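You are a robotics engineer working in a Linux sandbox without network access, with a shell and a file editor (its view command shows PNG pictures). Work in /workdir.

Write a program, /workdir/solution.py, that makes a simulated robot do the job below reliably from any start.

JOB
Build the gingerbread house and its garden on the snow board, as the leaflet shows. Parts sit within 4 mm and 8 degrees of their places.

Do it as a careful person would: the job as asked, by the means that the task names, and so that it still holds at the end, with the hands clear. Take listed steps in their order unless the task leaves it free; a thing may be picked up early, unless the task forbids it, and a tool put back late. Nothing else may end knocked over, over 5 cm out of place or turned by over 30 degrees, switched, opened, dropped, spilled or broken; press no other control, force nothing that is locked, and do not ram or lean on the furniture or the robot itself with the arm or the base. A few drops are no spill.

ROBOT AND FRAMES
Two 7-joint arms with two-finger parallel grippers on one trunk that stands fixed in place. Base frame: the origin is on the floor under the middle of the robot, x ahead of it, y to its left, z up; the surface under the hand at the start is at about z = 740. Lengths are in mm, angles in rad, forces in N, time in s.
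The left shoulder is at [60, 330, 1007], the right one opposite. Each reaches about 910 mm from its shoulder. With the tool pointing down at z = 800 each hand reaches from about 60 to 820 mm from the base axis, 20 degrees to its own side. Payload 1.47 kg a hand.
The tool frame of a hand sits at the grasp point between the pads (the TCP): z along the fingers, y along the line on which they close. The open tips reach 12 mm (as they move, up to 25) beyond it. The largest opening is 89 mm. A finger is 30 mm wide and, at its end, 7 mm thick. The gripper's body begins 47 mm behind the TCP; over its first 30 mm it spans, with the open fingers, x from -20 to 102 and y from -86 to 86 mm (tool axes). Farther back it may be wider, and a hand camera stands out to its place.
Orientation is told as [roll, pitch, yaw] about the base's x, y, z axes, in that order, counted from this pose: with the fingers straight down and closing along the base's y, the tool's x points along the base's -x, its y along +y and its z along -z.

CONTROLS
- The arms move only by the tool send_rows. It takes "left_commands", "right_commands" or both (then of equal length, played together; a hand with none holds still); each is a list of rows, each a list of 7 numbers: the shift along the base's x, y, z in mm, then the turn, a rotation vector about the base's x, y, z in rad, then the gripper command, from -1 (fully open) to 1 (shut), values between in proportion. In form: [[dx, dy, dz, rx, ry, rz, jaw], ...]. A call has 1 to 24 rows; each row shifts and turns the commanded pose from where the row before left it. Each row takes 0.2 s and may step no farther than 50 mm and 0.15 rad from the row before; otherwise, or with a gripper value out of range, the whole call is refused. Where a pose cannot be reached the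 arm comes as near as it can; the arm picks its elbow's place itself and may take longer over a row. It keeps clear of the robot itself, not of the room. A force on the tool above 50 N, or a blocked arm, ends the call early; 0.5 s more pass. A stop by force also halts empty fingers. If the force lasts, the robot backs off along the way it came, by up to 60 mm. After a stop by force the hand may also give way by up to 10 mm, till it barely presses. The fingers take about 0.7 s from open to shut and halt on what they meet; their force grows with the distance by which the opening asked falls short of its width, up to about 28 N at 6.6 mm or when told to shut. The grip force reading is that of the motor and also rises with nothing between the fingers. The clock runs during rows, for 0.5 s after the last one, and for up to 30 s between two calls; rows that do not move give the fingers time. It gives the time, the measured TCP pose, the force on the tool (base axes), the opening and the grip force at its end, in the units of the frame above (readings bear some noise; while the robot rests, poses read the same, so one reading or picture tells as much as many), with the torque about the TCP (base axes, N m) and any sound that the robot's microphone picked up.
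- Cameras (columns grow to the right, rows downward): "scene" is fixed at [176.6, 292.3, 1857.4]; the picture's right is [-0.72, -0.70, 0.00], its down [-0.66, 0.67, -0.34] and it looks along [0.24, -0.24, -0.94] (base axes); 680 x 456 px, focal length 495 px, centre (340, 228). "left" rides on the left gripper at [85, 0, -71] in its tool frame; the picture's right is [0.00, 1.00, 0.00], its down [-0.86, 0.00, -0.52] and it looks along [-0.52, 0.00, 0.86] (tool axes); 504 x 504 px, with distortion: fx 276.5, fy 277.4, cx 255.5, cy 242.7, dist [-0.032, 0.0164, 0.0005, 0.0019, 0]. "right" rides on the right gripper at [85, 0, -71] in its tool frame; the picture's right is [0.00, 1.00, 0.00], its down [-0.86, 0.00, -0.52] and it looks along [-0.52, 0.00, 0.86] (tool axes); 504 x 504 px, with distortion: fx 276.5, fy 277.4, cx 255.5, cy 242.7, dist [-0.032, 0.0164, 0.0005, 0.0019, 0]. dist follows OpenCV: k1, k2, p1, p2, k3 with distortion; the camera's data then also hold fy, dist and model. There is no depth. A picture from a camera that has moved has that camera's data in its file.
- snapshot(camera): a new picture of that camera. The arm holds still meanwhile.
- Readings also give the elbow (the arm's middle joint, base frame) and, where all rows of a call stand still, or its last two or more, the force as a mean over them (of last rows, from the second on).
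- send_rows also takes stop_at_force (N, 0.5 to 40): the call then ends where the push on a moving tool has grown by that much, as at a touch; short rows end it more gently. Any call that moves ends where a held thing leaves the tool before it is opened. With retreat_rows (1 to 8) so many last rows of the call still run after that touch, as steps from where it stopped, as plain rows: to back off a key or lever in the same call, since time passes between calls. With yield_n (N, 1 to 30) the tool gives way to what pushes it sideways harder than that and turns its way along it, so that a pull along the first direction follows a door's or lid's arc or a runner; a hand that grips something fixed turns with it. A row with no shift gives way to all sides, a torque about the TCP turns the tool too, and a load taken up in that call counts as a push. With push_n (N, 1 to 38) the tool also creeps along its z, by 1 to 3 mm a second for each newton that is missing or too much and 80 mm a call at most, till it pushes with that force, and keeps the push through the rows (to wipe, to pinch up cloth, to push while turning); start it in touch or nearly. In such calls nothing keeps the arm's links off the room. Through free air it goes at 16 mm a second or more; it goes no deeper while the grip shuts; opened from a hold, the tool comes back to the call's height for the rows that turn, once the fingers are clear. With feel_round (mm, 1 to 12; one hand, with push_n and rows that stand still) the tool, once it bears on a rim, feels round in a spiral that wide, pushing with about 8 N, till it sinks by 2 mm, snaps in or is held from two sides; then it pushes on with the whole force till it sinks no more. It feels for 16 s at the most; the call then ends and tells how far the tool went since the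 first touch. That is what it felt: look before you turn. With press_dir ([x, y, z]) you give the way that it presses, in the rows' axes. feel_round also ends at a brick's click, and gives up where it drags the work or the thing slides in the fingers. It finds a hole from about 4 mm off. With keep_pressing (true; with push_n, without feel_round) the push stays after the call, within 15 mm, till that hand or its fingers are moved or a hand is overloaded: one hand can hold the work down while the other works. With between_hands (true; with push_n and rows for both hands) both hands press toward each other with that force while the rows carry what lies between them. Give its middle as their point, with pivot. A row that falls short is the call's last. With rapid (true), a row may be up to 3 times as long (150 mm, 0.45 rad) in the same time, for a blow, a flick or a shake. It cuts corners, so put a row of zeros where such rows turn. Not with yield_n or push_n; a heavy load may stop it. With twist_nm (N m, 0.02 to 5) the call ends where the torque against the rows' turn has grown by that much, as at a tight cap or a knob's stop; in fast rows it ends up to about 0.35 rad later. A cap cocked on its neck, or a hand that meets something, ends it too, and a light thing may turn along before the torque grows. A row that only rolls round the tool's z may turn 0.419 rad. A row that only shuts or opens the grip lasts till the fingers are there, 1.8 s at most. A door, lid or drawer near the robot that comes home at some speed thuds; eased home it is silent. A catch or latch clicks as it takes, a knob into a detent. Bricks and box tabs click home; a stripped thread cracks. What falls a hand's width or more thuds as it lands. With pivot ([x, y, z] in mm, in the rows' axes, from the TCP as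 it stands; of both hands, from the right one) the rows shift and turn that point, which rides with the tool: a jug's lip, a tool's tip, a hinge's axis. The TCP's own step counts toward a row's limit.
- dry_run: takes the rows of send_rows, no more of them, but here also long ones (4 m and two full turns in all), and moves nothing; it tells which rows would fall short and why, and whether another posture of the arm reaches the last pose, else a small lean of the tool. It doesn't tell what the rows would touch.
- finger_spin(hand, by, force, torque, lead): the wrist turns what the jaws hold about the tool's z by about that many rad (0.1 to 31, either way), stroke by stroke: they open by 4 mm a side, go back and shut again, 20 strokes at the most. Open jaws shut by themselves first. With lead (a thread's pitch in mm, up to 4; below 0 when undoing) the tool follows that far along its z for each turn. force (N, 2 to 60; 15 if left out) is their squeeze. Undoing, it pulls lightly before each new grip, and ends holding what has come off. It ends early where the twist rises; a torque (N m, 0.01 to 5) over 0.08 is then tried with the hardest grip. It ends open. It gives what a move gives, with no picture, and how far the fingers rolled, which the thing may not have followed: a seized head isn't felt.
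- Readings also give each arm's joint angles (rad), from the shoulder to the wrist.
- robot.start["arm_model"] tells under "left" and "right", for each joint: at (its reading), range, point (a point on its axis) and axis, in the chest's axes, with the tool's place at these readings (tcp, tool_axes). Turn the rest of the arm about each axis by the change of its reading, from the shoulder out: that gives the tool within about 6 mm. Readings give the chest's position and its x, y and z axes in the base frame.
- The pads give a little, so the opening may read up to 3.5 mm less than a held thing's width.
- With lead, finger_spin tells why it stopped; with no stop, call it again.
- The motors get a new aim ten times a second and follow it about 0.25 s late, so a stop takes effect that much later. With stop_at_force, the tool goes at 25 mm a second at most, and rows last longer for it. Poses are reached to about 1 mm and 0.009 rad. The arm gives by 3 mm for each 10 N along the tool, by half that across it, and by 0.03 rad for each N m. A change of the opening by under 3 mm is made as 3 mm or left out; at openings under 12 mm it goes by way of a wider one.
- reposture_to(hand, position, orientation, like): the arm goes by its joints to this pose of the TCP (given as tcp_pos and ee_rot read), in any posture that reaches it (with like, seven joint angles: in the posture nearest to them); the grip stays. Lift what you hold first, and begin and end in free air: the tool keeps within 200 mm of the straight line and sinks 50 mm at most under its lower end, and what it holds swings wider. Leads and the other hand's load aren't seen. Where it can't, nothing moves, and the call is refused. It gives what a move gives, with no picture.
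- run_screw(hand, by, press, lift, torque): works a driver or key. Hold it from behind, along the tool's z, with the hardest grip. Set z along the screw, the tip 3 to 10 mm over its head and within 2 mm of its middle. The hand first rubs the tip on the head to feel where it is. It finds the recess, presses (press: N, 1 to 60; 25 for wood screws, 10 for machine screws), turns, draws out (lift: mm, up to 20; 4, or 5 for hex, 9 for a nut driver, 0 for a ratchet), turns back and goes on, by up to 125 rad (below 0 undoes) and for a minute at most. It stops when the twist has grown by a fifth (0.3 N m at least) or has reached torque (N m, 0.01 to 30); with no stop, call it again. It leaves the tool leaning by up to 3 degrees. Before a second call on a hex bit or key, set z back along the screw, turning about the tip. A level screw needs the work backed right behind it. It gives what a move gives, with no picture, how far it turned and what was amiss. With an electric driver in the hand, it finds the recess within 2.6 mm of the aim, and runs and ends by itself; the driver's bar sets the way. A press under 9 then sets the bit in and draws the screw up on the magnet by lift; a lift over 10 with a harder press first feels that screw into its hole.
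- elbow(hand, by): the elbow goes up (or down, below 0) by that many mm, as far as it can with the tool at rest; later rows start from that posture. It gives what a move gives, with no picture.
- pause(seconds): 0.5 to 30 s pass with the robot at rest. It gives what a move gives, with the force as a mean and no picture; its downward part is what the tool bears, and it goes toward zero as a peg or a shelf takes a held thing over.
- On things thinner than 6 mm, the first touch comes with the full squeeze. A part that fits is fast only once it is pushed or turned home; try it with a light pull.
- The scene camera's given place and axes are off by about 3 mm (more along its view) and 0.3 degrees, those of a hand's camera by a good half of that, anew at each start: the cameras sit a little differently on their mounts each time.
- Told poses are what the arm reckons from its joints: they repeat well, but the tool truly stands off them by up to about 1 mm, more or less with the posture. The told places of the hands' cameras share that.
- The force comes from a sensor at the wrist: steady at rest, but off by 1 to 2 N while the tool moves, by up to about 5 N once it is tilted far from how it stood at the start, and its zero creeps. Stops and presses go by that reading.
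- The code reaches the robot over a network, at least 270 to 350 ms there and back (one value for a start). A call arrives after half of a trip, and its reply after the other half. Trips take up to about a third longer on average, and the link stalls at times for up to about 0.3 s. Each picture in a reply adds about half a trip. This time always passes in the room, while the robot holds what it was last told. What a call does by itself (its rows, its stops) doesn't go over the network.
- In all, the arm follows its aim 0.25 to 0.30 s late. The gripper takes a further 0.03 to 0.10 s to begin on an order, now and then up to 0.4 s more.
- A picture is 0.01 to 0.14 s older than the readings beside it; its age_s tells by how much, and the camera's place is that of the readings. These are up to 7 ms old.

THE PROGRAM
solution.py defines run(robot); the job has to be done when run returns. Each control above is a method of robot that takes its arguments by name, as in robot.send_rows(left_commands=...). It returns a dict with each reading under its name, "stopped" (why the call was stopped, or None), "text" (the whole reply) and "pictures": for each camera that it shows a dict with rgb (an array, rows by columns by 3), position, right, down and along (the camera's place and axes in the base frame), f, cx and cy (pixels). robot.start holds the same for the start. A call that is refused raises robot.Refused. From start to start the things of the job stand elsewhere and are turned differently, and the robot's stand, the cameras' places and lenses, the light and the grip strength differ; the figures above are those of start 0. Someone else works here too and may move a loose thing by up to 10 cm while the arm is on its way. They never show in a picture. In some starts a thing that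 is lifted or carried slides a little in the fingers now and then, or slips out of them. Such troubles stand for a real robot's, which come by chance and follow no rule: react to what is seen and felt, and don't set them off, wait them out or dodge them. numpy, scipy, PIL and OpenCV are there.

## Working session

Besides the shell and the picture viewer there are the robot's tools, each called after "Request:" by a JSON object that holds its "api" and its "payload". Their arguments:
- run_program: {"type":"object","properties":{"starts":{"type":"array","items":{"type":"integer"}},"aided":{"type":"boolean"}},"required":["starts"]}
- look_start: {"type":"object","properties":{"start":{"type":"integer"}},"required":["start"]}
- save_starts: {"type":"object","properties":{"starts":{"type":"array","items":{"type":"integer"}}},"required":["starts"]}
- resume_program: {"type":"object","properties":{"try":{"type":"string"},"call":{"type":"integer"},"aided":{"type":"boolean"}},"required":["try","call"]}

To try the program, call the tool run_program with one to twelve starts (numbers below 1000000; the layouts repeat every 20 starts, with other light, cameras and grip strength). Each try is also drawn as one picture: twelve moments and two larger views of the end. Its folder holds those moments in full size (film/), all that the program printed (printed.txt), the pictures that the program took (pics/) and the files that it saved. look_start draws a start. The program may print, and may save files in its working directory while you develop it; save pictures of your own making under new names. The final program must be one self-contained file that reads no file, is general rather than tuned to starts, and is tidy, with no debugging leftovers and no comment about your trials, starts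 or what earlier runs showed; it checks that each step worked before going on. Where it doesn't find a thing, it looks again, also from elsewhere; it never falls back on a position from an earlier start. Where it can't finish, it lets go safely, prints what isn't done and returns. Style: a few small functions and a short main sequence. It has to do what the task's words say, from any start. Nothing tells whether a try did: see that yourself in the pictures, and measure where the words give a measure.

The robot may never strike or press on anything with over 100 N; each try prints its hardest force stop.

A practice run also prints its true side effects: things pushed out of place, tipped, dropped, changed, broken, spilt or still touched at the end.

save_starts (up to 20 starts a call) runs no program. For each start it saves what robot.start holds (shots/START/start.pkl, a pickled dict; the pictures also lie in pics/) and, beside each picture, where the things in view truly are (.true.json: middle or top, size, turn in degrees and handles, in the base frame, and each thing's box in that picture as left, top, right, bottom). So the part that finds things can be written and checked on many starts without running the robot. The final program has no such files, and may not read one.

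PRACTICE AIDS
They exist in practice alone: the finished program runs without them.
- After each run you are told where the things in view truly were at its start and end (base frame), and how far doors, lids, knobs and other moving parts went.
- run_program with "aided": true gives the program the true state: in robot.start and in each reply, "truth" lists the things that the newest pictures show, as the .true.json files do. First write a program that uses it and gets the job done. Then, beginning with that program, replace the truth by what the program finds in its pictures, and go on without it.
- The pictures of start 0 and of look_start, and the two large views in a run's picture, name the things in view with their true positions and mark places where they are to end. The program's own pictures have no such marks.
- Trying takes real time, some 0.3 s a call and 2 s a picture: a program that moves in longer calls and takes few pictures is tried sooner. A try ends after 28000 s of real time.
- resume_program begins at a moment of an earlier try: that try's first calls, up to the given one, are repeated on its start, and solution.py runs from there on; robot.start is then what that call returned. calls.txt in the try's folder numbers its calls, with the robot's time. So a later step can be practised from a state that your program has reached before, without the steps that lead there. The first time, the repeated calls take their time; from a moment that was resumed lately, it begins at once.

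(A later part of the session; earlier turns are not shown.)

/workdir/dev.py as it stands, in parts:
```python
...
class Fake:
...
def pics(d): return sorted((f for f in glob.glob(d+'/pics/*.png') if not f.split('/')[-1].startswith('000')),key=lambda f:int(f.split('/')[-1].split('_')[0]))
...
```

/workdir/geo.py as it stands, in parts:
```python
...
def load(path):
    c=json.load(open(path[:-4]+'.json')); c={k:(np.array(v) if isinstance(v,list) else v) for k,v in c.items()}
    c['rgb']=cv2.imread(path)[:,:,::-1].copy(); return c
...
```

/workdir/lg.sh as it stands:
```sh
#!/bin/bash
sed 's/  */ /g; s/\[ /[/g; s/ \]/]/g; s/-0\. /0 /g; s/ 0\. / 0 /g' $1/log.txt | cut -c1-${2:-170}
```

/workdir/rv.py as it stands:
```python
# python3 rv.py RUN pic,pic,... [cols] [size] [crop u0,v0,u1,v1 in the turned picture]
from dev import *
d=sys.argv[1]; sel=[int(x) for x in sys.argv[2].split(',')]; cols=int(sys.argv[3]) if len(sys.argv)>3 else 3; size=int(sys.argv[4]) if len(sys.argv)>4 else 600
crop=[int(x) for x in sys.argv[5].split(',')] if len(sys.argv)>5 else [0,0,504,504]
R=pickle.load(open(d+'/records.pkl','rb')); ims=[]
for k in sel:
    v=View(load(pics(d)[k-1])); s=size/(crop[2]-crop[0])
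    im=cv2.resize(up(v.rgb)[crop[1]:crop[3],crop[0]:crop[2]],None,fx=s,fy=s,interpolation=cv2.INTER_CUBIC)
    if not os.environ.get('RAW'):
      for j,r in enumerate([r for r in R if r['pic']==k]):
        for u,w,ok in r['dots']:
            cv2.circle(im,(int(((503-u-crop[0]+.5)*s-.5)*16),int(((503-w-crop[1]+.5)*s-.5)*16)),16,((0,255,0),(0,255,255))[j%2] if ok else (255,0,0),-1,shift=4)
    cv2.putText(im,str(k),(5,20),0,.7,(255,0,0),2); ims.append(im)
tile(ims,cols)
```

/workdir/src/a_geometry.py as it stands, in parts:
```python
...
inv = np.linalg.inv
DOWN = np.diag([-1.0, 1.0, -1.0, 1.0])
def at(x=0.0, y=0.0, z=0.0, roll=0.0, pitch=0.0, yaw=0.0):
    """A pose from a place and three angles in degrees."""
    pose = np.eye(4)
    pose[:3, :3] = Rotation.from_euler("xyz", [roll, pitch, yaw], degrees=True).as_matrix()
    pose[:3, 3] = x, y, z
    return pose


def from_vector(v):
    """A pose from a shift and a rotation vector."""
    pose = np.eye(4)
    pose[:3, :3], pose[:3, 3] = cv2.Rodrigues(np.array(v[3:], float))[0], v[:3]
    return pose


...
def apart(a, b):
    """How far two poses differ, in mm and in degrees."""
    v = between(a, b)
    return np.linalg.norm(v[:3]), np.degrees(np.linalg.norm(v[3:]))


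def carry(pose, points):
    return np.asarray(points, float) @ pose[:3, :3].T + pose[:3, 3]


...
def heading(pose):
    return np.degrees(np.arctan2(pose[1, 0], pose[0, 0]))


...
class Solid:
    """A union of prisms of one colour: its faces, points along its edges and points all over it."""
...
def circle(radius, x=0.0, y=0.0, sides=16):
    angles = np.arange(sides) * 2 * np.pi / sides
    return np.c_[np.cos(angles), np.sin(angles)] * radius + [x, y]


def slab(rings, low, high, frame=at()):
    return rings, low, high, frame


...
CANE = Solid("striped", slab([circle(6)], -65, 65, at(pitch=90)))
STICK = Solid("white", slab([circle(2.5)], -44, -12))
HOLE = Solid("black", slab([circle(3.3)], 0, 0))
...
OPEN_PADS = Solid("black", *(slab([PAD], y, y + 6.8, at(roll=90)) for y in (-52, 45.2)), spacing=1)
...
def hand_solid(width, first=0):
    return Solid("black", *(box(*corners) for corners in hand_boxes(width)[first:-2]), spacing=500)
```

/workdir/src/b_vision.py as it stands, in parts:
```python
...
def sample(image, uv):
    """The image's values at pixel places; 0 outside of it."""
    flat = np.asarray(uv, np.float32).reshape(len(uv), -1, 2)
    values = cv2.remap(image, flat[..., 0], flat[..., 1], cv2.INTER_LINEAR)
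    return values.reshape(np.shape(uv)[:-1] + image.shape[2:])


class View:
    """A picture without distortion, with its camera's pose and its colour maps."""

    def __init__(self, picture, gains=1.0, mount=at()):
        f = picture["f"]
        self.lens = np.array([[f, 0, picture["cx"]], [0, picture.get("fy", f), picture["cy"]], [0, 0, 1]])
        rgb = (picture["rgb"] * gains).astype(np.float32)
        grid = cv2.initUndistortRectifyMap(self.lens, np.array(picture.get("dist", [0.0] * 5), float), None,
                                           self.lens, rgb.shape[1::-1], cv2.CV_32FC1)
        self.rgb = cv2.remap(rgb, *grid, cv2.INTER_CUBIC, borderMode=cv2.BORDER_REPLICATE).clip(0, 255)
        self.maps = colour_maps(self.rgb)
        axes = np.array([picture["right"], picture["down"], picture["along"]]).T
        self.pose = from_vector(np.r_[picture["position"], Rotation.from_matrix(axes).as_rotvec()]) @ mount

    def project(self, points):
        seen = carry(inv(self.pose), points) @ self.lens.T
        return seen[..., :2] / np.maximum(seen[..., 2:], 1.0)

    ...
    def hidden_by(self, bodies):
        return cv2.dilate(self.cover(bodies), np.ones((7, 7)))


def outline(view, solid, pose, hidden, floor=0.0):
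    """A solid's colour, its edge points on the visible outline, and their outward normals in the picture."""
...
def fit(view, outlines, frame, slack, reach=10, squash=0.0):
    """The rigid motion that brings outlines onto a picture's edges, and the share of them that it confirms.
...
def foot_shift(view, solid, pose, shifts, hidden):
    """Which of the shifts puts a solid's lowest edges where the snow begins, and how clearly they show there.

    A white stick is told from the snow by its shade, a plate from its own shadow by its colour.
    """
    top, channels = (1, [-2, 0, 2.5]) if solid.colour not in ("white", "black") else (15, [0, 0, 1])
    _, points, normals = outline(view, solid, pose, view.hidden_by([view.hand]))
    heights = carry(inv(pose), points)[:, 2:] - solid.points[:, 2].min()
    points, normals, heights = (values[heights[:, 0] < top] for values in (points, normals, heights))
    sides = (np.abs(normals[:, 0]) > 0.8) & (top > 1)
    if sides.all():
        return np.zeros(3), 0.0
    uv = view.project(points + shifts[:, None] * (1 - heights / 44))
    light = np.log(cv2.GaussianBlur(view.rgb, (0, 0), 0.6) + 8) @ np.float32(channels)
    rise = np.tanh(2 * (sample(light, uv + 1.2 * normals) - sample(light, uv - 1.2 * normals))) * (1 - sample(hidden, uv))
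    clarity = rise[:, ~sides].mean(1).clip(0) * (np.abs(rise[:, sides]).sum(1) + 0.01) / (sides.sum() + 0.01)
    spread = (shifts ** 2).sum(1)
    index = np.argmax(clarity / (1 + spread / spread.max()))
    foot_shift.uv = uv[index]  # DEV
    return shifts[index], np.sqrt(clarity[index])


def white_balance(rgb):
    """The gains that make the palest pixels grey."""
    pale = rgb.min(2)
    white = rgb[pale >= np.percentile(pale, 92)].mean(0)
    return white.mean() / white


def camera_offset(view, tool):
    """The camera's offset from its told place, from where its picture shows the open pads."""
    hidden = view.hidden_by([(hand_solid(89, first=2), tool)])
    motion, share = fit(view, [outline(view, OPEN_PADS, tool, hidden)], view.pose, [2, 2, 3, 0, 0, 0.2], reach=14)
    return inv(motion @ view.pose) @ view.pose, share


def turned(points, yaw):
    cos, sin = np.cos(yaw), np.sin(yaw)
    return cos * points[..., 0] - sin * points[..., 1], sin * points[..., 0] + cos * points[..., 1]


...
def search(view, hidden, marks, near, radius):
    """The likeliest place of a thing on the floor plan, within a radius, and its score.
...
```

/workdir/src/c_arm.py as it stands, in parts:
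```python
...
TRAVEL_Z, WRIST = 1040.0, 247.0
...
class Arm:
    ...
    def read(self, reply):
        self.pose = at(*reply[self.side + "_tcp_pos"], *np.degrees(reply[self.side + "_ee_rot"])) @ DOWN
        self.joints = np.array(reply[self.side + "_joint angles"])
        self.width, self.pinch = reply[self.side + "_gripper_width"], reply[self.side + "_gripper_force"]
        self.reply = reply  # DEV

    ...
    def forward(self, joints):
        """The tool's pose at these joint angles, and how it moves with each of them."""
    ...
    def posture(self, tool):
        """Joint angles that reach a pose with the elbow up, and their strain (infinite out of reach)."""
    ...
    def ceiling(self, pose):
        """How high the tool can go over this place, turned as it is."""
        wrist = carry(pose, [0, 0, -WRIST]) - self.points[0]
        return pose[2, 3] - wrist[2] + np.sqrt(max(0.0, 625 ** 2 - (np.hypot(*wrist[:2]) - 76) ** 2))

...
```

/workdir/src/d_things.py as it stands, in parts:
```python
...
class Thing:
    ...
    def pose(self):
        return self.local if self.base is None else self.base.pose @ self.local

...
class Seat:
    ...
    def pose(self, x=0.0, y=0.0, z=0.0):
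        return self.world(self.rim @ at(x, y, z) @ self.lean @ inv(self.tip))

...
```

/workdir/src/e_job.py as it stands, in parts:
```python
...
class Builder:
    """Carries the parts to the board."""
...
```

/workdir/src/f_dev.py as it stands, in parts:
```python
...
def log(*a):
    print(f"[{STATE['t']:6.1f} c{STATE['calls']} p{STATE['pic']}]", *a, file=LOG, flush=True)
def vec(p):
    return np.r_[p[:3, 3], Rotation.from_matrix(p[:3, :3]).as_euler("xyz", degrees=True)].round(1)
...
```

```bash
cd /workdir; python3 - <<'E'
import re,glob
# per slot part: goal yaw, gauge height, final offset (goal frame), pecks
for d in sorted(glob.glob('runs/020*')):
    out=[];cur=None
    for l in open(d+'/log.txt'):
        m=re.search(r'plan (.*): (\w+) cost \S+ grip (\d+) goal \[(.*)\]',l)
        if m: cur=dict(n=m[1][:4],arm=m[2][0],g=m[3],yaw=float(m[4].split()[-1]),p=0,f='')
        if cur is None: continue
        if ' touch [' in l: cur['p']+=1
        m=re.search(r'foot \[\s*(\S+)\s+(\S+).*\] (\S+)',l)
        if m: cur['f']=f' f{m[2]}'
        m=re.search(r'push \[\s*(\S+)\s+(\S+)\s+(\S+)',l)
        if m and cur['n'] in('gabl','door','lowe','fenc') and 'done' not in cur:
            cur['done']=1; out.append(f"{cur['n']} {cur['arm']}{cur['g']} p{cur['p']} ({m[1]},{m[2]}){cur['f']}")
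    print(d[-3:],'; '.join(out))
E
./lg.sh runs/020_start111 130 | sed -n '22,62p' | cut -d']' -f2-
```

```text
100 gabl l0 p1 (-0.4,-0.); door l3 p2 (0.4,-0.2) f0.; lowe l5 p1 (-0.2,0.2); lowe r0 p1 (-0.2,-1.1); fenc r1 p1 (0.6,-0.2) f-1.4; fenc r1 p1 (-1.6,-0.5) f-0.6
101 gabl l3 p1 (-0.,0.2); door r0 p1 (-0.,-0.4) f-2.; lowe r3 p1 (-0.8,0.1); lowe r3 p1 (-0.1,0.4); fenc r1 p1 (1.,0.3) f-2.6; fenc r1 p2 (-1.4,-0.1) f-0.2
106 gabl l3 p1 (-3.1,0.8); lowe r3 p1 (0.8,-0.7); lowe r3 p1 (-0.3,0.4); fenc r0 p1 (0.5,0.3) f-0.2; fenc r0 p1 (-1.,0.5) f0.2
108 gabl l0 p2 (1.1,-1.7); gabl l0 p3 (1.8,-1.5); door l3 p8 (0.5,-1.1) f0.8; lowe r3 p1 (0.3,1.1); lowe l5 p1 (-0.6,1.3); fenc r1 p6 (0.6,0.6) f-1.2; fenc l4 p9 (1.6,-0.9) f-1.
111 gabl l0 p5 (-0.5,2.4); gabl l0 p10 (-0.9,3.); door l3 p1 (1.1,0.5) f-2.2; lowe r0 p1 (-1.7,0.5); lowe r0 p1 (-1.2,-0.2); fenc l4 p2 (-1.4,-0.6) f0.2; fenc r0 p1 (-0.1,-0.4) f-0.4
117 gabl l3 p3 (-1.,-1.7); gabl l3 p6 (-0.3,-1.9); door l3 p1 (-1.,0.4) f-2.4; lowe r3 p2 (-0.3,-0.9); lowe r3 p1 (-1.1,-0.1); fenc r1 p3 (2.6,1.3) f-1.4; fenc l2 p1 (0.4,-0.5) f-2.2
 fit gable d [0.5 0.1 0.1 0.1 0.2 -0.1] share 0.80 n 364 true: [3.3 0.9 -0.5] yaw 0 tilt 0/0
 grip 0.8 width 6.4 force 24.2
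 fit snow board d [-7. -2.8 -1.2 0.4 0.1 -0.2] share 0.86 n 1069 
 hand gable pinch 24.1 width 6.4 true: [3. 0.4 -0.7] yaw -0 tilt 2/3
 touch (0, -8) at [-0.6 -7.5 0.9] F [0. 0 0.]
 fit snow board d [-0.2 0.2 0.3 0.2 -0.2 0.2] share 0.94 n 985 
 gauge [-0.3 -8. 0.3] true: [3. 0.2 -0.6] yaw 0 tilt 3/3
 touch [0. 0.] at [-0.3 0.4 -0.4] F [0.3 -0.2 0.7]
 touch [0. -0.75] at [0.1 -0.8 -0.4] F [0.4 -0.4 0.6]
 touch [0. 1.25] at [-0.1 1. -0.] F [0.1 -0.5 -0.3]
 touch [0. -1.75] at [0.1 -2. -0.1] F [0.2 -0.3 0.3]
 touch [0. 2.] at [-0.1 2.2 -4.9] F [0.1 -0.2 -0.5]
 slide [2.2 2.7 -4.1] F [1.3 -0.7 -0.5]
 upright [-0.8 2.7 6.8 -0.2 -0.1 -0.1] F [0.8 -0.5 -0.7]
 push [-0.5 2.4 1.7 -0.2 -0.2 -0.1] F [0. -0.5 0.1]
 push [-0.5 2.6 1.7 -0.2 -0.3 -0.1] F [-0.2 -0.2 0.7]
 fit snow board d [0. 0 0.4 0.1 -0.1 0.] share 0.84 n 1055 
 fit gable d [-0.1 0.5 2. -0.1 -0.5 0.1] share 0.86 n 309 true: [3.9 2.8 0.2] yaw 0 tilt 0/0
 == gable
 plan gable: left cost 0.12 grip 0 goal [0. -22. -12. 0 0. 0.]
 fit wall rack d [0.5 -0.4 -1. -0.2 -0.1 0.] share 0.81 n 644 
 fit gable d [0.4 -1. 0.1 -0.5 0.2 -0.2] share 0.80 n 303 true: [3. 0.3 0.6] yaw -0 tilt 0/0
 grip 0.8 width 6.4 force 23.3
 fit snow board d [0.4 -0.6 -0.1 0.1 0 -0.2] share 0.99 n 747 
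 hand gable pinch 24.3 width 6.4 true: [2.1 0 1.] yaw -0 tilt 3/3
 touch (0, -8) at [0.2 -8.3 -0.4] F [0.1 -0.2 0.9]
 fit snow board d [-0.1 0.4 -0.5 -0.1 0.2 0.] share 0.97 n 712 
 gauge [0.1 -8.7 0.1] true: [1.8 -0.3 0.9] yaw 0 tilt 2/3
 touch [0. 0.] at [-0.3 -0.2 0.1] F [0.4 -0.3 -0.3]
 touch [0. 0.75] at [-0.2 -0.1 -0.2] F [0.2 -0.4 -0.1]
 touch [0. 1.] at [-0.6 0.1 -0.1] F [0.3 -0.1 -0.3]
 touch [0. 1.25] at [0.3 0.7 -0.3] F [0.2 0 -0.1]
 touch [0. -1.25] at [-0.5 -2. -0.3] F [0.4 -0.3 0.3]
 touch [0. -1.] at [0.2 -1.5 -0.1] F [0.4 -0.3 0.6]
 touch [0. 1.75] at [-0.1 1.1 -0.2] F [0.4 0 0.4]
 touch [0. 2.] at [0.2 1.8 -0.4] F [0.1 -0.2 -0.9]
 touch [0. -1.] at [-0.1 -1.4 -0.1] F [0.1 0.1 0.7]
 touch [0. 2.75] at [0 2.6 -4.3] F [0.1 -0.1 -0.6]
 slide [2.3 2.8 -5.1] F [0.3 -0.1 -0.6]
 upright [-0.7 2.6 6.6 -0.4 -0.7 0.] F [0.1 -0.1 -0.7]
 push [-0.9 3. 2.8 -0.4 -0.6 0.] F [-0.8 0.2 1.3]
```

```bash
cd /workdir; grep -n "gauge" runs/020_start111/log.txt | head -2 | cut -c1-40; python3 rv.py runs/020_start111 5,9 2 900
```

```text
28:[  73.4 c36 p5]    gauge [-0.3 -8.   
49:[ 152.2 c76 p9]    gauge [ 0.1 -8.7  
```

View /workdir/tmp/a.png

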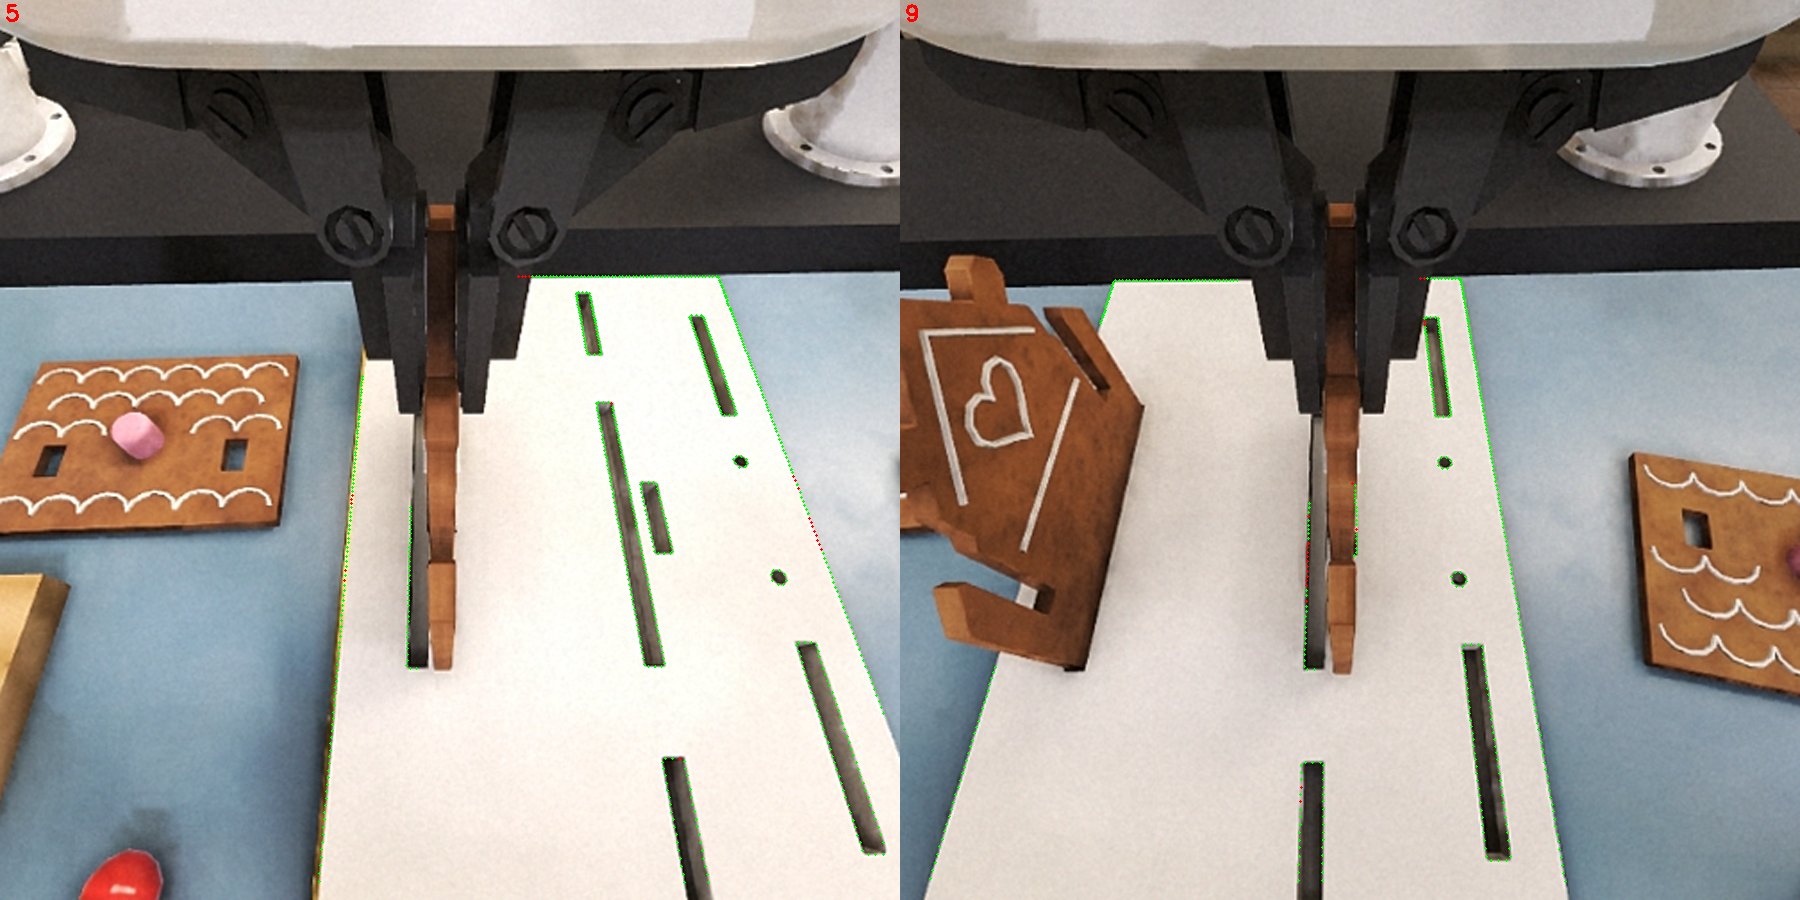

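```bash
cd /workdir; cat > t18.py <<'E'
from dev import *
for s in sys.argv[2:]:
    d=f'runs/{sys.argv[1]}_start{s}'; R=pickle.load(open(d+'/records.pkl','rb')); P=pics(d); last={}
    for r in R:
        p=load(P[r['pic']-1]); side=P[r['pic']-1].split('_')[-1][:-4]
        told=View.__new__(View); axes=np.array([p['right'],p['down'],p['along']]).T; T=from_vector(np.r_[p['position'],Rotation.from_matrix(axes).as_rotvec()])
        m=vec(inv(T)@r['view']); c=vec(inv(r['tool'])@T)
        if side not in last or np.abs(last[side]-m).max()>0.15: print(s,side,r['pic'],'mount',m,'told in tool',c,p['cx'])
        last[side]=m
E
python3 t18.py 020 111 108 117 100 101 106
```

```text
111 left 3 mount [-1.  -2.4  0.4  0.   0.   0.1] told in tool [ 86.5   0.4 -71.2 -31.2   0.1  90.1] 255.5
111 right 53 mount [ 0.4  1.  -2.5  0.   0.  -0.1] told in tool [ 85.6   0.1 -70.4 -31.2  -0.1  90.1] 255.5
108 left 3 mount [-1.3 -1.8  3.4  0.   0.   0. ] told in tool [ 84.4  -1.  -71.  -31.1   0.1  90. ] 255.5
108 right 23 mount [-0.5 -0.9  1.2 -0.   0.  -0.2] told in tool [ 85.2   0.1 -70.4 -31.2  -0.   90. ] 255.5
117 left 3 mount [-0.3 -2.   1.4 -0.   0.   0.1] told in tool [ 83.9  -0.9 -70.9 -31.2   0.1  90.1] 255.5
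117 right 24 mount [-0.4 -0.   0.8 -0.   0.  -0. ] told in tool [ 85.2  -0.3 -70.5 -31.1   0.   90. ] 255.5
100 left 3 mount [ 1.2 -1.3  4.2  0.   0.  -0. ] told in tool [ 85.   -1.  -70.9 -31.1  -0.   90.1] 255.5
100 right 56 mount [-1.2  1.  -0.5  0.  -0.  -0.1] told in tool [ 84.7  -0.6 -70.4 -31.1   0.   89.9] 255.5
101 left 3 mount [-0.1  2.3 -0.9 -0.   0.  -0. ] told in tool [ 84.3   0.5 -70.7 -31.2  -0.1  90. ] 255.5
101 left 29 mount [-0.6  2.3 -1.5  0.   0.  -0. ] told in tool [ 84.5   0.3 -70.9 -31.3  -0.1  90.1] 255.5
101 right 37 mount [ 0.2 -0.4  1.  -0.   0.  -0.1] told in tool [ 84.7   0.  -70.3 -31.1  -0.1  90. ] 255.5
106 left 5 mount [ 0.2 -0.   4.6 -0.   0.   0.2] told in tool [ 84.7   1.1 -70.7 -31.2  -0.1  90.1] 255.5
106 left 22 mount [ 0.5 -0.   4.4  0.   0.   0.2] told in tool [ 84.3   0.8 -71.  -31.1  -0.1  90.1] 255.5
106 right 30 mount [-0.6 -1.  -1.1  0.   0.  -0. ] told in tool [ 85.3   0.4 -70.7 -31.2  -0.1  90.1] 255.5
106 left 43 mount [ 0.7 -0.3  4.7 -0.   0.   0.2] told in tool [ 84.4  -0.6 -70.8 -31.    0.   90.1] 255.5
```

```bash
cd /workdir; cat > t18.py <<'E'
from dev import *
for s in sys.argv[2:]:
    d=f'runs/{sys.argv[1]}_start{s}'; R=pickle.load(open(d+'/records.pkl','rb')); P=pics(d); seen=set()
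    for r in R[:40]:
        if r['pic'] in seen: continue
        seen.add(r['pic'])
        p=load(P[r['pic']-1]); side=P[r['pic']-1].split('_')[-1][:-4]
        axes=np.array([p['right'],p['down'],p['along']]).T; T=from_vector(np.r_[p['position'],Rotation.from_matrix(axes).as_rotvec()])
        c=inv(r['tool'])@T
        print(s,side,r['pic'],'told in tool',c[:3,3].round(2),vec(c)[3:],'base diff',(T[:3,3]-carry(r['tool'],[85,0,-71])).round(2),'tool',vec(r['tool']@DOWN).round())
E
python3 t18.py 020 111; cat runs/020_start111/pics/005_left.json
```

```text
111 left 3 told in tool [ 86.45   0.39 -71.17] [-31.2   0.1  90.1] base diff [0.66 1.35 0.18] tool [ 650.  301.  940.    0.    0. -101.]
111 left 4 told in tool [ 85.73  -1.18 -71.04] [-31.1   0.   90.1] base diff [0.75 1.17 0.09] tool [368.  -3. 956.  -0.   3. 179.]
111 left 5 told in tool [ 85.82  -1.51 -70.54] [-31.2   0.   90. ] base diff [ 0.88  1.49 -0.41] tool [376.   7. 886.   0.   3. 179.]
111 left 6 told in tool [ 85.95  -1.37 -71.17] [-31.2   0.1  90.1] base diff [0.98 1.35 0.17] tool [380.  -3. 942.   0.  -0. 179.]
111 left 7 told in tool [ 86.44   0.4  -71.07] [-31.2   0.   90. ] base diff [0.69 1.32 0.07] tool [ 615.  314.  941.    0.   -0. -102.]
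111 left 8 told in tool [ 85.76  -1.48 -71.1 ] [-31.2   0.1  90.1] base diff [0.78 1.47 0.12] tool [377.  90. 956.   0.   3. 179.]
111 left 9 told in tool [ 85.9   -1.43 -70.85] [-31.2   0.   90.1] base diff [ 0.94  1.41 -0.11] tool [378.  99. 885.   0.   3. 179.]
111 left 10 told in tool [ 85.79  -1.72 -71.  ] [-31.1   0.1  90.1] base diff [ 0.83  1.7  -0.  ] tool [382.  86. 942.  -0.  -0. 179.]
111 left 11 told in tool [ 86.5    0.63 -71.16] [-31.2   0.   90.2] base diff [0.93 1.34 0.16] tool [ 578.  320.  875.   -0.   -0. -102.]
111 left 12 told in tool [ 83.71  -0.29 -71.02] [-31.1  -0.   90.1] base diff [0.32 1.28 0.01] tool [335.  48. 962.  -0.   0.  89.]
111 left 13 told in tool [ 83.66  -0.75 -70.83] [-31.1  -0.1  90.1] base diff [ 0.79  1.32 -0.17] tool [335.  43. 904.  -0.   0.  88.]
111 left 14 told in tool [ 83.67  -0.68 -71.15] [-31.1   0.   90.1] base diff [0.71 1.31 0.14] tool [334.  43. 889.  -0.   0.  88.]
111 left 15 told in tool [ 86.56   0.53 -71.37] [-31.1   0.1  90.1] base diff [0.85 1.42 0.37] tool [ 540.  329.  876.   -0.   -0. -102.]
111 left 16 told in tool [ 83.74  -0.56 -71.23] [-31.1  -0.   90.1] base diff [0.58 1.25 0.23] tool [421.  41. 962.   0.   0.  89.]
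111 left 17 told in tool [ 83.4   -0.9  -71.12] [-31.1  -0.1  90.1] base diff [0.94 1.58 0.11] tool [422.  41. 904.   0.   0.  88.]
111 left 18 told in tool [ 83.73  -0.75 -71.  ] [-31.1   0.   90.1] base diff [ 0.78  1.25 -0.01] tool [421.  39. 890.   0.   0.  89.]
111 left 19 told in tool [ 84.24   1.39 -70.79] [-31.1  -0.   90. ] base diff [0.8  1.38 0.13] tool [ 435. -207.  865.   -0.  -25.   -1.]
111 left 20 told in tool [ 86.02   0.97 -71.53] [-31.2  -0.   90.1] base diff [0.97 1.13 0.22] tool [375. 120. 877.  12. -25. -96.]
111 left 21 told in tool [ 86.1    0.94 -71.64] [-31.2   0.   90.1] base diff [0.93 1.25 0.28] tool [373. 131. 812.  12. -24. -96.]
111 left 22 told in tool [ 86.07   0.58 -71.73] [-31.2  -0.   90.1] base diff [0.6  1.27 0.14] tool [378. 123. 867.  -1. -28. -91.]
111 left 23 told in tool [ 83.87  -0.81 -71.27] [-31.1  -0.   90.1] base diff [0.8  1.14 0.27] tool [ 325. -144.  846.    0.   -0.   90.]
111 left 24 told in tool [ 86.6    0.51 -71.22] [-31.1  -0.   90.1] base diff [ 0.55  1.59 -0.19] tool [439.  45. 953. -45.   0. -91.]
111 left 25 told in tool [ 86.13   0.08 -71.46] [-31.1   0.   90. ] base diff [0.39 1.12 0.27] tool [447.  43. 894. -45.  -0. -91.]
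111 left 26 told in tool [ 86.38   0.2  -71.46] [-31.1   0.1  90.1] base diff [0.49 1.37 0.18] tool [452.  42. 939. -45.  -0. -91.]
111 left 27 told in tool [ 86.58   0.15 -70.77] [-31.2   0.   90. ] base diff [ 0.5   1.5  -0.23] tool [ 399.  300.  844.    0.   -0. -103.]
111 left 28 told in tool [ 86.74   0.34 -71.15] [-31.1   0.1  90.1] base diff [0.73 1.62 0.14] tool [ 401.  304.  844.    0.   -0. -104.]
111 left 29 told in tool [ 83.55  -0.15 -71.08] [-31.1  -0.   90.2] base diff [0.49 1.38 0.08] tool [432. 380. 845.   0.   0.  76.]
111 left 30 told in tool [ 83.75  -0.83 -70.71] [-31.   -0.1  90. ] base diff [0.82 1.23 0.39] tool [314.  48. 955. -45.  -0.  88.]cat: runs/020_start111/pics/005_left.json: No such file or directory
```

```bash
cd /workdir; cat > t18.py <<'E'
from dev import *
for s in sys.argv[2:]:
    d=f'runs/{sys.argv[1]}_start{s}'; R=pickle.load(open(d+'/records.pkl','rb')); P=pics(d); M={}
    # calibrate from the survey pictures: tool pose is the known overview pose
    rows={'left':[],'right':[]}
    for k in (1,2):
        p=load(P[k-1]); side=P[k-1].split('_')[-1][:-4]; sg=1 if side=='left' else -1
        axes=np.array([p['right'],p['down'],p['along']]).T; T=from_vector(np.r_[p['position'],Rotation.from_matrix(axes).as_rotvec()])
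        nominal=at(85,0,-71,-31.15,0,90); tool=T@inv(nominal)
        g=white_balance(p['rgb']); m,sh=camera_offset(View(p,g),tool); M[side]=nominal@m
    for r in R:
        if r['name']!='snow board' or r['dots'][:,2].sum()<380: continue
        side=P[r['pic']-1].split('_')[-1][:-4]
        new=r['tool']@M[side]@inv(r['view'])@r['pose']
        rows[side].append(np.r_[r['pose'][:3,3],new[:3,3],heading(r['tool'])])
    for side,v in rows.items():
        v=np.array(v)
        if len(v)>3: print(s,side,len(v),'old',v[:,:3].mean(0).round(1),v[:,:3].std(0).round(2),'new',v[:,3:6].mean(0).round(1),v[:,3:6].std(0).round(2),vec(M[side]))
E
python3 t18.py 020 111 108 117 100 101 106
```

```text
111 left 35 old [378.8  67.  759.5] [1.05 1.85 0.48] new [377.8  65.7 759.4] [0.74 1.03 0.33] [ 86.1  -0.3 -69.3 -31.1   0.   90.1]
111 right 14 old [378.   65.6 759.8] [0.7  0.97 0.45] new [378.3  65.3 759.6] [0.48 0.67 0.44] [ 85.6   0.7 -72.8 -31.1  -0.   90. ]
108 left 26 old [445.7  99.8 759.2] [0.42 0.56 0.34] new [446.9  99.7 759.4] [0.36 0.31 0.36] [ 85.6  -1.3 -67.2 -31.1   0.   90. ]
108 right 14 old [447.4  99.7 759.4] [0.23 1.01 0.45] new [447.5 100.  759.9] [0.3  1.09 0.5 ] [ 85.4  -0.7 -69.2 -31.1  -0.1  89.9]
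117 left 23 old [464.4  64.  759.7] [1.02 1.56 0.66] new [462.6  62.7 759.7] [0.53 0.73 0.48] [ 84.8   0.5 -68.6 -31.1   0.   90. ]
117 right 17 old [462.4  65.6 760. ] [0.93 1.54 0.64] new [462.4  64.7 760. ] [0.65 1.12 0.52] [ 84.6   0.3 -69.6 -31.1   0.   90. ]
100 left 23 old [415.8  99.9 759.8] [0.59 0.53 0.33] new [417.3  99.2 759.6] [0.56 0.47 0.27] [ 85.2   1.6 -66.5 -31.1  -0.   90. ]
100 right 16 old [416.3  99.5 759.7] [0.36 0.44 0.23] new [416.9  99.2 759.8] [0.22 0.29 0.23] [ 84.8  -1.6 -71.6 -31.1  -0.1  89.9]
101 left 12 old [428.7 -64.1 759.1] [0.61 1.35 0.63] new [428.9 -66.5 759.7] [0.65 0.52 0.25] [ 84.2   0.9 -72.9 -31.1   0.   90. ]
101 right 20 old [428.5 -65.9 760.2] [0.54 0.89 0.42] new [428.5 -66.4 759.8] [0.4  0.64 0.36] [ 85.2   0.5 -69.2 -31.1   0.   90. ]
106 left 19 old [507.4 -63.1 759.6] [0.66 1.23 0.55] new [508.4 -63.6 759.7] [1.16 0.89 0.46] [ 83.8   0.7 -67.  -31.1   0.2  90.3]
106 right 21 old [508.5 -64.8 759.3] [0.43 0.8  0.27] new [508.4 -64.7 759.5] [0.45 0.79 0.23] [ 86.5  -0.9 -71.  -31.1   0.   90. ]
```

```bash
cd /workdir; ./lg.sh runs/020_start117 200 | sed -n '361,370p'; python3 - <<'E'
from dev import *
B=Builder(Fake(17)); a=B.arms[0]
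for j in ([0.55,1.26,-0.15,0.45,0,2.09,-0.25],[-0.22,1.,0.84,1.14,-0.32,1.81,-2.5],[0.07,1.02,0.75,0.42,-0.27,2.36,-2.51]):
    T=a.forward(np.array(j))[0]; print(vec(T@DOWN),carry(T,[0,0,-WRIST])-a.points[0],a.ceiling(T),a.posture(T))
print(a.limits, a.points.round(), a.axes.round(2))
R=pickle.load(open('runs/020_start117/records.pkl','rb'))
for r in R:
    if r['pic'] in(60,61,71,72,73): print(r['pic'],r['name'],vec(r['tool']@DOWN),a.posture(r['tool']), a.ceiling(r['tool']))
E
```

```text
[1374.1 c681 p70] == yellow lollipop
[1374.1 c681 p70] plan yellow lollipop: left cost 0.80 grip 1 goal [27. -80. 32. 0 0. 45.]
[1382.5 c685 p71] fit yellow lollipop d [-0.6 0.2 -1.8 1.5 0 -0.3] share 0.83 n 190 true: [0.1 1. 0.] yaw 85 tilt 78/78
[1391.6 c690 p71] grip 0.8 width 21.8 force 5.8
[1394.1 c692 p71] grip 1.5 width 21.8 force 7.4
[1396.2 c694 p71] dry run: left hand would fall short: row 11 (row 11: the arm is stretched; short by 5.0 mm and 0.052 rad; another posture of the arm reaches the last pose) [0.18 0.37 0.15 2.21 -0.89
[1406.2 c699 p72] fit snow board d [-7.6 -0.9 0 -0.1 0 -0.1] share 0.73 n 259 
[1406.2 c699 p72] hand yellow lollipop pinch 6.5 width 21.8 true: [1.2 0.1 1.6] yaw 79 tilt 0/0
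[1420.3 c703 p72] touch [7.79 -7.77] at [7.7 -8. -2.3] F [0.9 -0.4 0.8]
[1421.7 c705 p73] fit snow board d [-1.3 -1.3 -0.4 0 0.1 -0.] share 0.55 n 231 
[557.5  83.6 837.7   0.8 -38.3 139.3] [ 615.77 -343.49   24.65] 813.0975509239273 (array([ 0.52,  1.25, -0.04,  0.46, -0.09,  2.09, -0.22]), np.float64(0.41367448423488484))
[548.8 153.2 861.9  -0.2  37.5   5. ] [ 638.54 -162.87   50.83] 1036.365820394689 (array([ 0.22,  0.83,  0.05,  1.15,  0.18,  1.78, -2.81]), np.float64(0.21296994943899306))
[ 546.9  154.4 1030.6    0.3   36.9    4.9] [ 634.88 -164.27  221.08] 1042.9653727815332 (array([ 0.21,  0.95,  0.07,  0.46,  0.21,  2.34, -2.68]), np.float64(0.4858134459147541))
[[-3.05 -2.02 -3.05 -0.05 -3.05 -1.66 -3.05]
 [ 3.05  2.06  3.05  3.16  3.05  3.11  3.05]] [[  60.  330. 1007.]
 [  60.  330. 1007.]
 [  97.  348. 1297.]
 [ 136.  382. 1290.]
 [ 402.  607. 1335.]
 [ 402.  607. 1335.]
 [ 460.  657. 1238.]] [[ 0.    0.   -1.  ]
 [-0.44  0.9   0.  ]
 [-0.13 -0.06 -0.99]
 [-0.65  0.76  0.04]
 [-0.75 -0.65  0.09]
 [-0.65  0.76  0.  ]
 [ 0.   -0.    1.  ]]
60 snow board [556.  156.9 806.5  -6.5  34.8   1.1] (array([ 0.18,  0.85,  0.06,  1.27,  0.21,  1.59, -2.91]), np.float64(0.396718101256286)) 1049.8021030011355
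60 fence [556.  156.9 806.5  -6.5  34.8   1.1] (array([ 0.18,  0.85,  0.06,  1.27,  0.21,  1.59, -2.91]), np.float64(0.396718101256286)) 1049.8021030011355
61 snow board [548.5 155.6 862.6   0.   37.5   4.8] (array([ 0.22,  0.83,  0.04,  1.15,  0.18,  1.79, -2.82]), np.float64(0.2196026907085862)) 1037.3714508100572
61 fence [548.5 155.6 862.6   0.   37.5   4.8] (array([ 0.22,  0.83,  0.04,  1.15,  0.18,  1.79, -2.82]), np.float64(0.2196026907085862)) 1037.3714508100572
71 yellow lollipop [489.9 314.5 841.9   0.5  41.7 -89.8] (array([ 0.42,  0.25, -0.07,  2.2 , -0.75,  1.11,  2.41]), np.float64(0.09170667687179841)) 1311.99890975154
72 snow board [555.   89.3 883.6  -0.1 -36.2 139.5] (array([ 0.53,  1.05, -0.03,  0.7 , -0.1 ,  2.02, -0.22]), np.float64(0.10821523252451826)) 910.2686165457876
73 snow board [564.3  90.7 811.8   0.2 -35.8 139.3] (array([ 0.51,  1.12, -0.03,  0.76, -0.1 ,  1.87, -0.22]), np.float64(0.08043951109672691)) 858.7591665945729
73 yellow lollipop [564.3  90.7 811.8   0.2 -35.8 139.3] (array([ 0.51,  1.12, -0.03,  0.76, -0.1 ,  1.87, -0.22]), np.float64(0.08043951109672691)) 858.7591665945729
```

```bash
cd /workdir; cp -r src old/src_020; python3 - <<'E'
import re
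def sub(path, old, new, count=1):
    s=open(path).read(); assert old in s, (path, old[:60]); open(path,'w').write(s.replace(old,new,count))
def cut(path, a, b, new):
    s=open(path).read(); i=s.index(a); j=s.index(b,i) if b else len(s); open(path,'w').write(s[:i]+new+s[j:])
A,B,C,D,E='src/a_geometry.py','src/b_vision.py','src/c_arm.py','src/d_things.py','src/e_job.py'
sub(A,'STICK = Solid("white", slab([circle(2.5)], -44, -12))','STICK = Solid("white", slab([circle(2.5)], -43, -12), slab([circle(1.7)], -44, -43))')
# camera pose from the tool
sub(B,'def __init__(self, picture, gains=1.0, mount=at()):\n        f = picture["f"]','def __init__(self, picture, gains, pose):\n        f, self.pose = picture["f"], pose')
cut(B,'        axes = np.array([picture["right"]','\n    def project','')
cut(B,'def camera_offset','def turned','''def told_pose(picture):
    axes = np.array([picture["right"], picture["down"], picture["along"]]).T
    return from_vector(np.r_[picture["position"], Rotation.from_matrix(axes).as_rotvec()])


def camera_mount(view, tool):
    """The camera's pose in tool axes, from where its picture shows the open pads, and the share of them that shows."""
    hidden = view.hidden_by([(hand_solid(89, first=2), tool)])
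    motion, share = fit(view, [outline(view, OPEN_PADS, tool, hidden)], view.pose, [2, 2, 3, 0, 0, 0.2], reach=14)
    return inv(motion @ tool) @ view.pose, share


''')
cut(B,'def turned',None,'''def placed(places, points):
    """A thing's points at many places, each given as x, y, z, roll, pitch and yaw."""
    turns = Rotation.from_euler("xyz", places[:, 3:], degrees=True).as_matrix()
    return points @ turns.transpose(0, 2, 1) + places[:, None, :3]


def cells(points):
    """Where points lie on the 2 mm grid of a relief."""
    return (points[..., :2] + [0, 700]) / 2


class Search:
    """Seeks a thing by its colours, among places at which its plan can be.

    marks holds points of the plan by colour, and maps, for each view, where those colours are.
    The plan's origin is at a fixed height, or else the body's points rest on a relief, tilted as sway allows.
    """

    def __init__(self, views, maps, marks, height, body, relief, sway):
        self.views, self.maps, self.marks, self.random = views, maps, marks, np.random.default_rng(0)
        self.height, self.body, self.relief, self.sway = height, body, relief, np.array(sway)

    def likeness(self, places):
        """How well each view shows the marks at each place."""
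        points = {colour: placed(places, marks) for colour, marks in self.marks.items()}
        return np.array([np.prod([sample(maps[c], view.project(p)).mean(1) + 0.02 for c, p in points.items()], 0)
                         for view, maps in zip(self.views, self.maps)]) ** (1 / len(points))

    def lowness(self, places):
        """Lets places down onto the relief; tells how low they have come."""
        if self.sway.any():
            points = placed(places, self.body)
            places[:, 2] += (sample(self.relief, cells(points)) - points[..., 2]).max(1)
        return self.height - places[:, 2]

    def merit(self, places):
        return np.exp(self.lowness(places) / 500) * pooled(self.likeness(places))

    def guesses(self, view, chance, points, count=6000):
        """Places that put one of the points on a pixel of its colour."""
        rows, columns = np.nonzero(chance >= min(0.5, chance.max()))
        rays = self.random.choice(np.c_[columns, rows, np.ones(len(rows))], count) @ inv(view.lens).T @ view.pose[:3, :3].T
        places, upset = np.zeros((count, 6)), self.random.random((count, 1)) ** 3
        places[:, 2:] = np.c_[self.height + 60 * self.sway.any() * upset,
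                              self.random.uniform(-1, 1, (count, 3)) * np.c_[85 * self.sway * upset ** 0.5, [180] * count]]
        marks = placed(places, self.random.choice(points, (count, 1)))[:, 0]
        spots = view.pose[:3, 3] + rays * ((marks[:, 2] - view.pose[2, 3]) / np.minimum(rays[:, 2], -0.01))[:, None]
        places[:, :2] = (spots - marks)[:, :2]
        return places

    def climb(self, places, merit, steps):
        """Improves places by ever smaller random steps; gives them with the best first."""
        for scale in np.geomspace(1, 0.03, 20):
            trials = places[:, None] + self.random.normal(0, scale, (len(places), 10, 6)) * steps * (np.arange(10) > 0)[:, None]
            scores = merit(trials.reshape(-1, 6)).reshape(-1, 10)
            places = trials[np.arange(len(places)), scores.argmax(1)]
        return places[np.argsort(-scores.max(1))]

    def run(self, near, radius):
        """A few different likely places within a radius, each also as it would settle."""
        places = [self.guesses(view, maps[colour], points) for view, maps in zip(self.views, self.maps)
                  for colour, points in self.marks.items() if colour != "blue"]
        places = np.vstack([[*near, self.height, 0, 0, 0], *(p[np.hypot(*(p[:, :2] - near).T) < radius][:2000] for p in places)])
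        places = places[np.argsort(-self.merit(places))[:60]]
        places = np.vstack([places, *(places[:15] + [0, 0, 0, 0, 0, yaw] for yaw in (90, 180, 270))])
        size, likely = np.ptp(self.marks["blue"], axis=0).max() / 7, []
        for place in self.climb(places, self.merit, [size, size, 0, *(15 * self.sway), 17]):
            if len(likely) < 5 and all(max(apart(at(*place), at(*other))) > 25 for other in likely):
                likely.append(place)
        if not self.sway.any():
            return likely
        return [*self.climb(np.array(likely), self.lowness, [0, 0, 0, *(8 * self.sway), 0]), *likely]


def pooled(scores):
    """One score from those of several views, of which some may not show the thing."""
    return 0.4 * np.max(scores, 0) + 0.6 * np.mean(scores, 0)
''')
# foot_shift: heights over the world's vertical
sub(B,'heights = carry(inv(pose), points)[:, 2:] - solid.points[:, 2].min()','heights = points[:, 2:] - carry(pose, solid.points)[:, 2].min()')
sub(B,'top, channels = (1, [-2, 0, 2.5]) if solid.colour not in ("white", "black") else (15, [0, 0, 1])',
      'top, channels = (7, [-2, 0, 2.5]) if solid.colour not in ("white", "black") else (15, [0, 0, 1])')
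E
grep -n "def foot_shift" -A22 src/b_vision.py | head -5
```

```text
136:def foot_shift(view, solid, pose, shifts, hidden):
137-    """Which of the shifts puts a solid's lowest edges where the snow begins, and how clearly they show there.
138-
139-    A white stick is told from the snow by its shade, a plate from its own shadow by its colour.
140-    """
```

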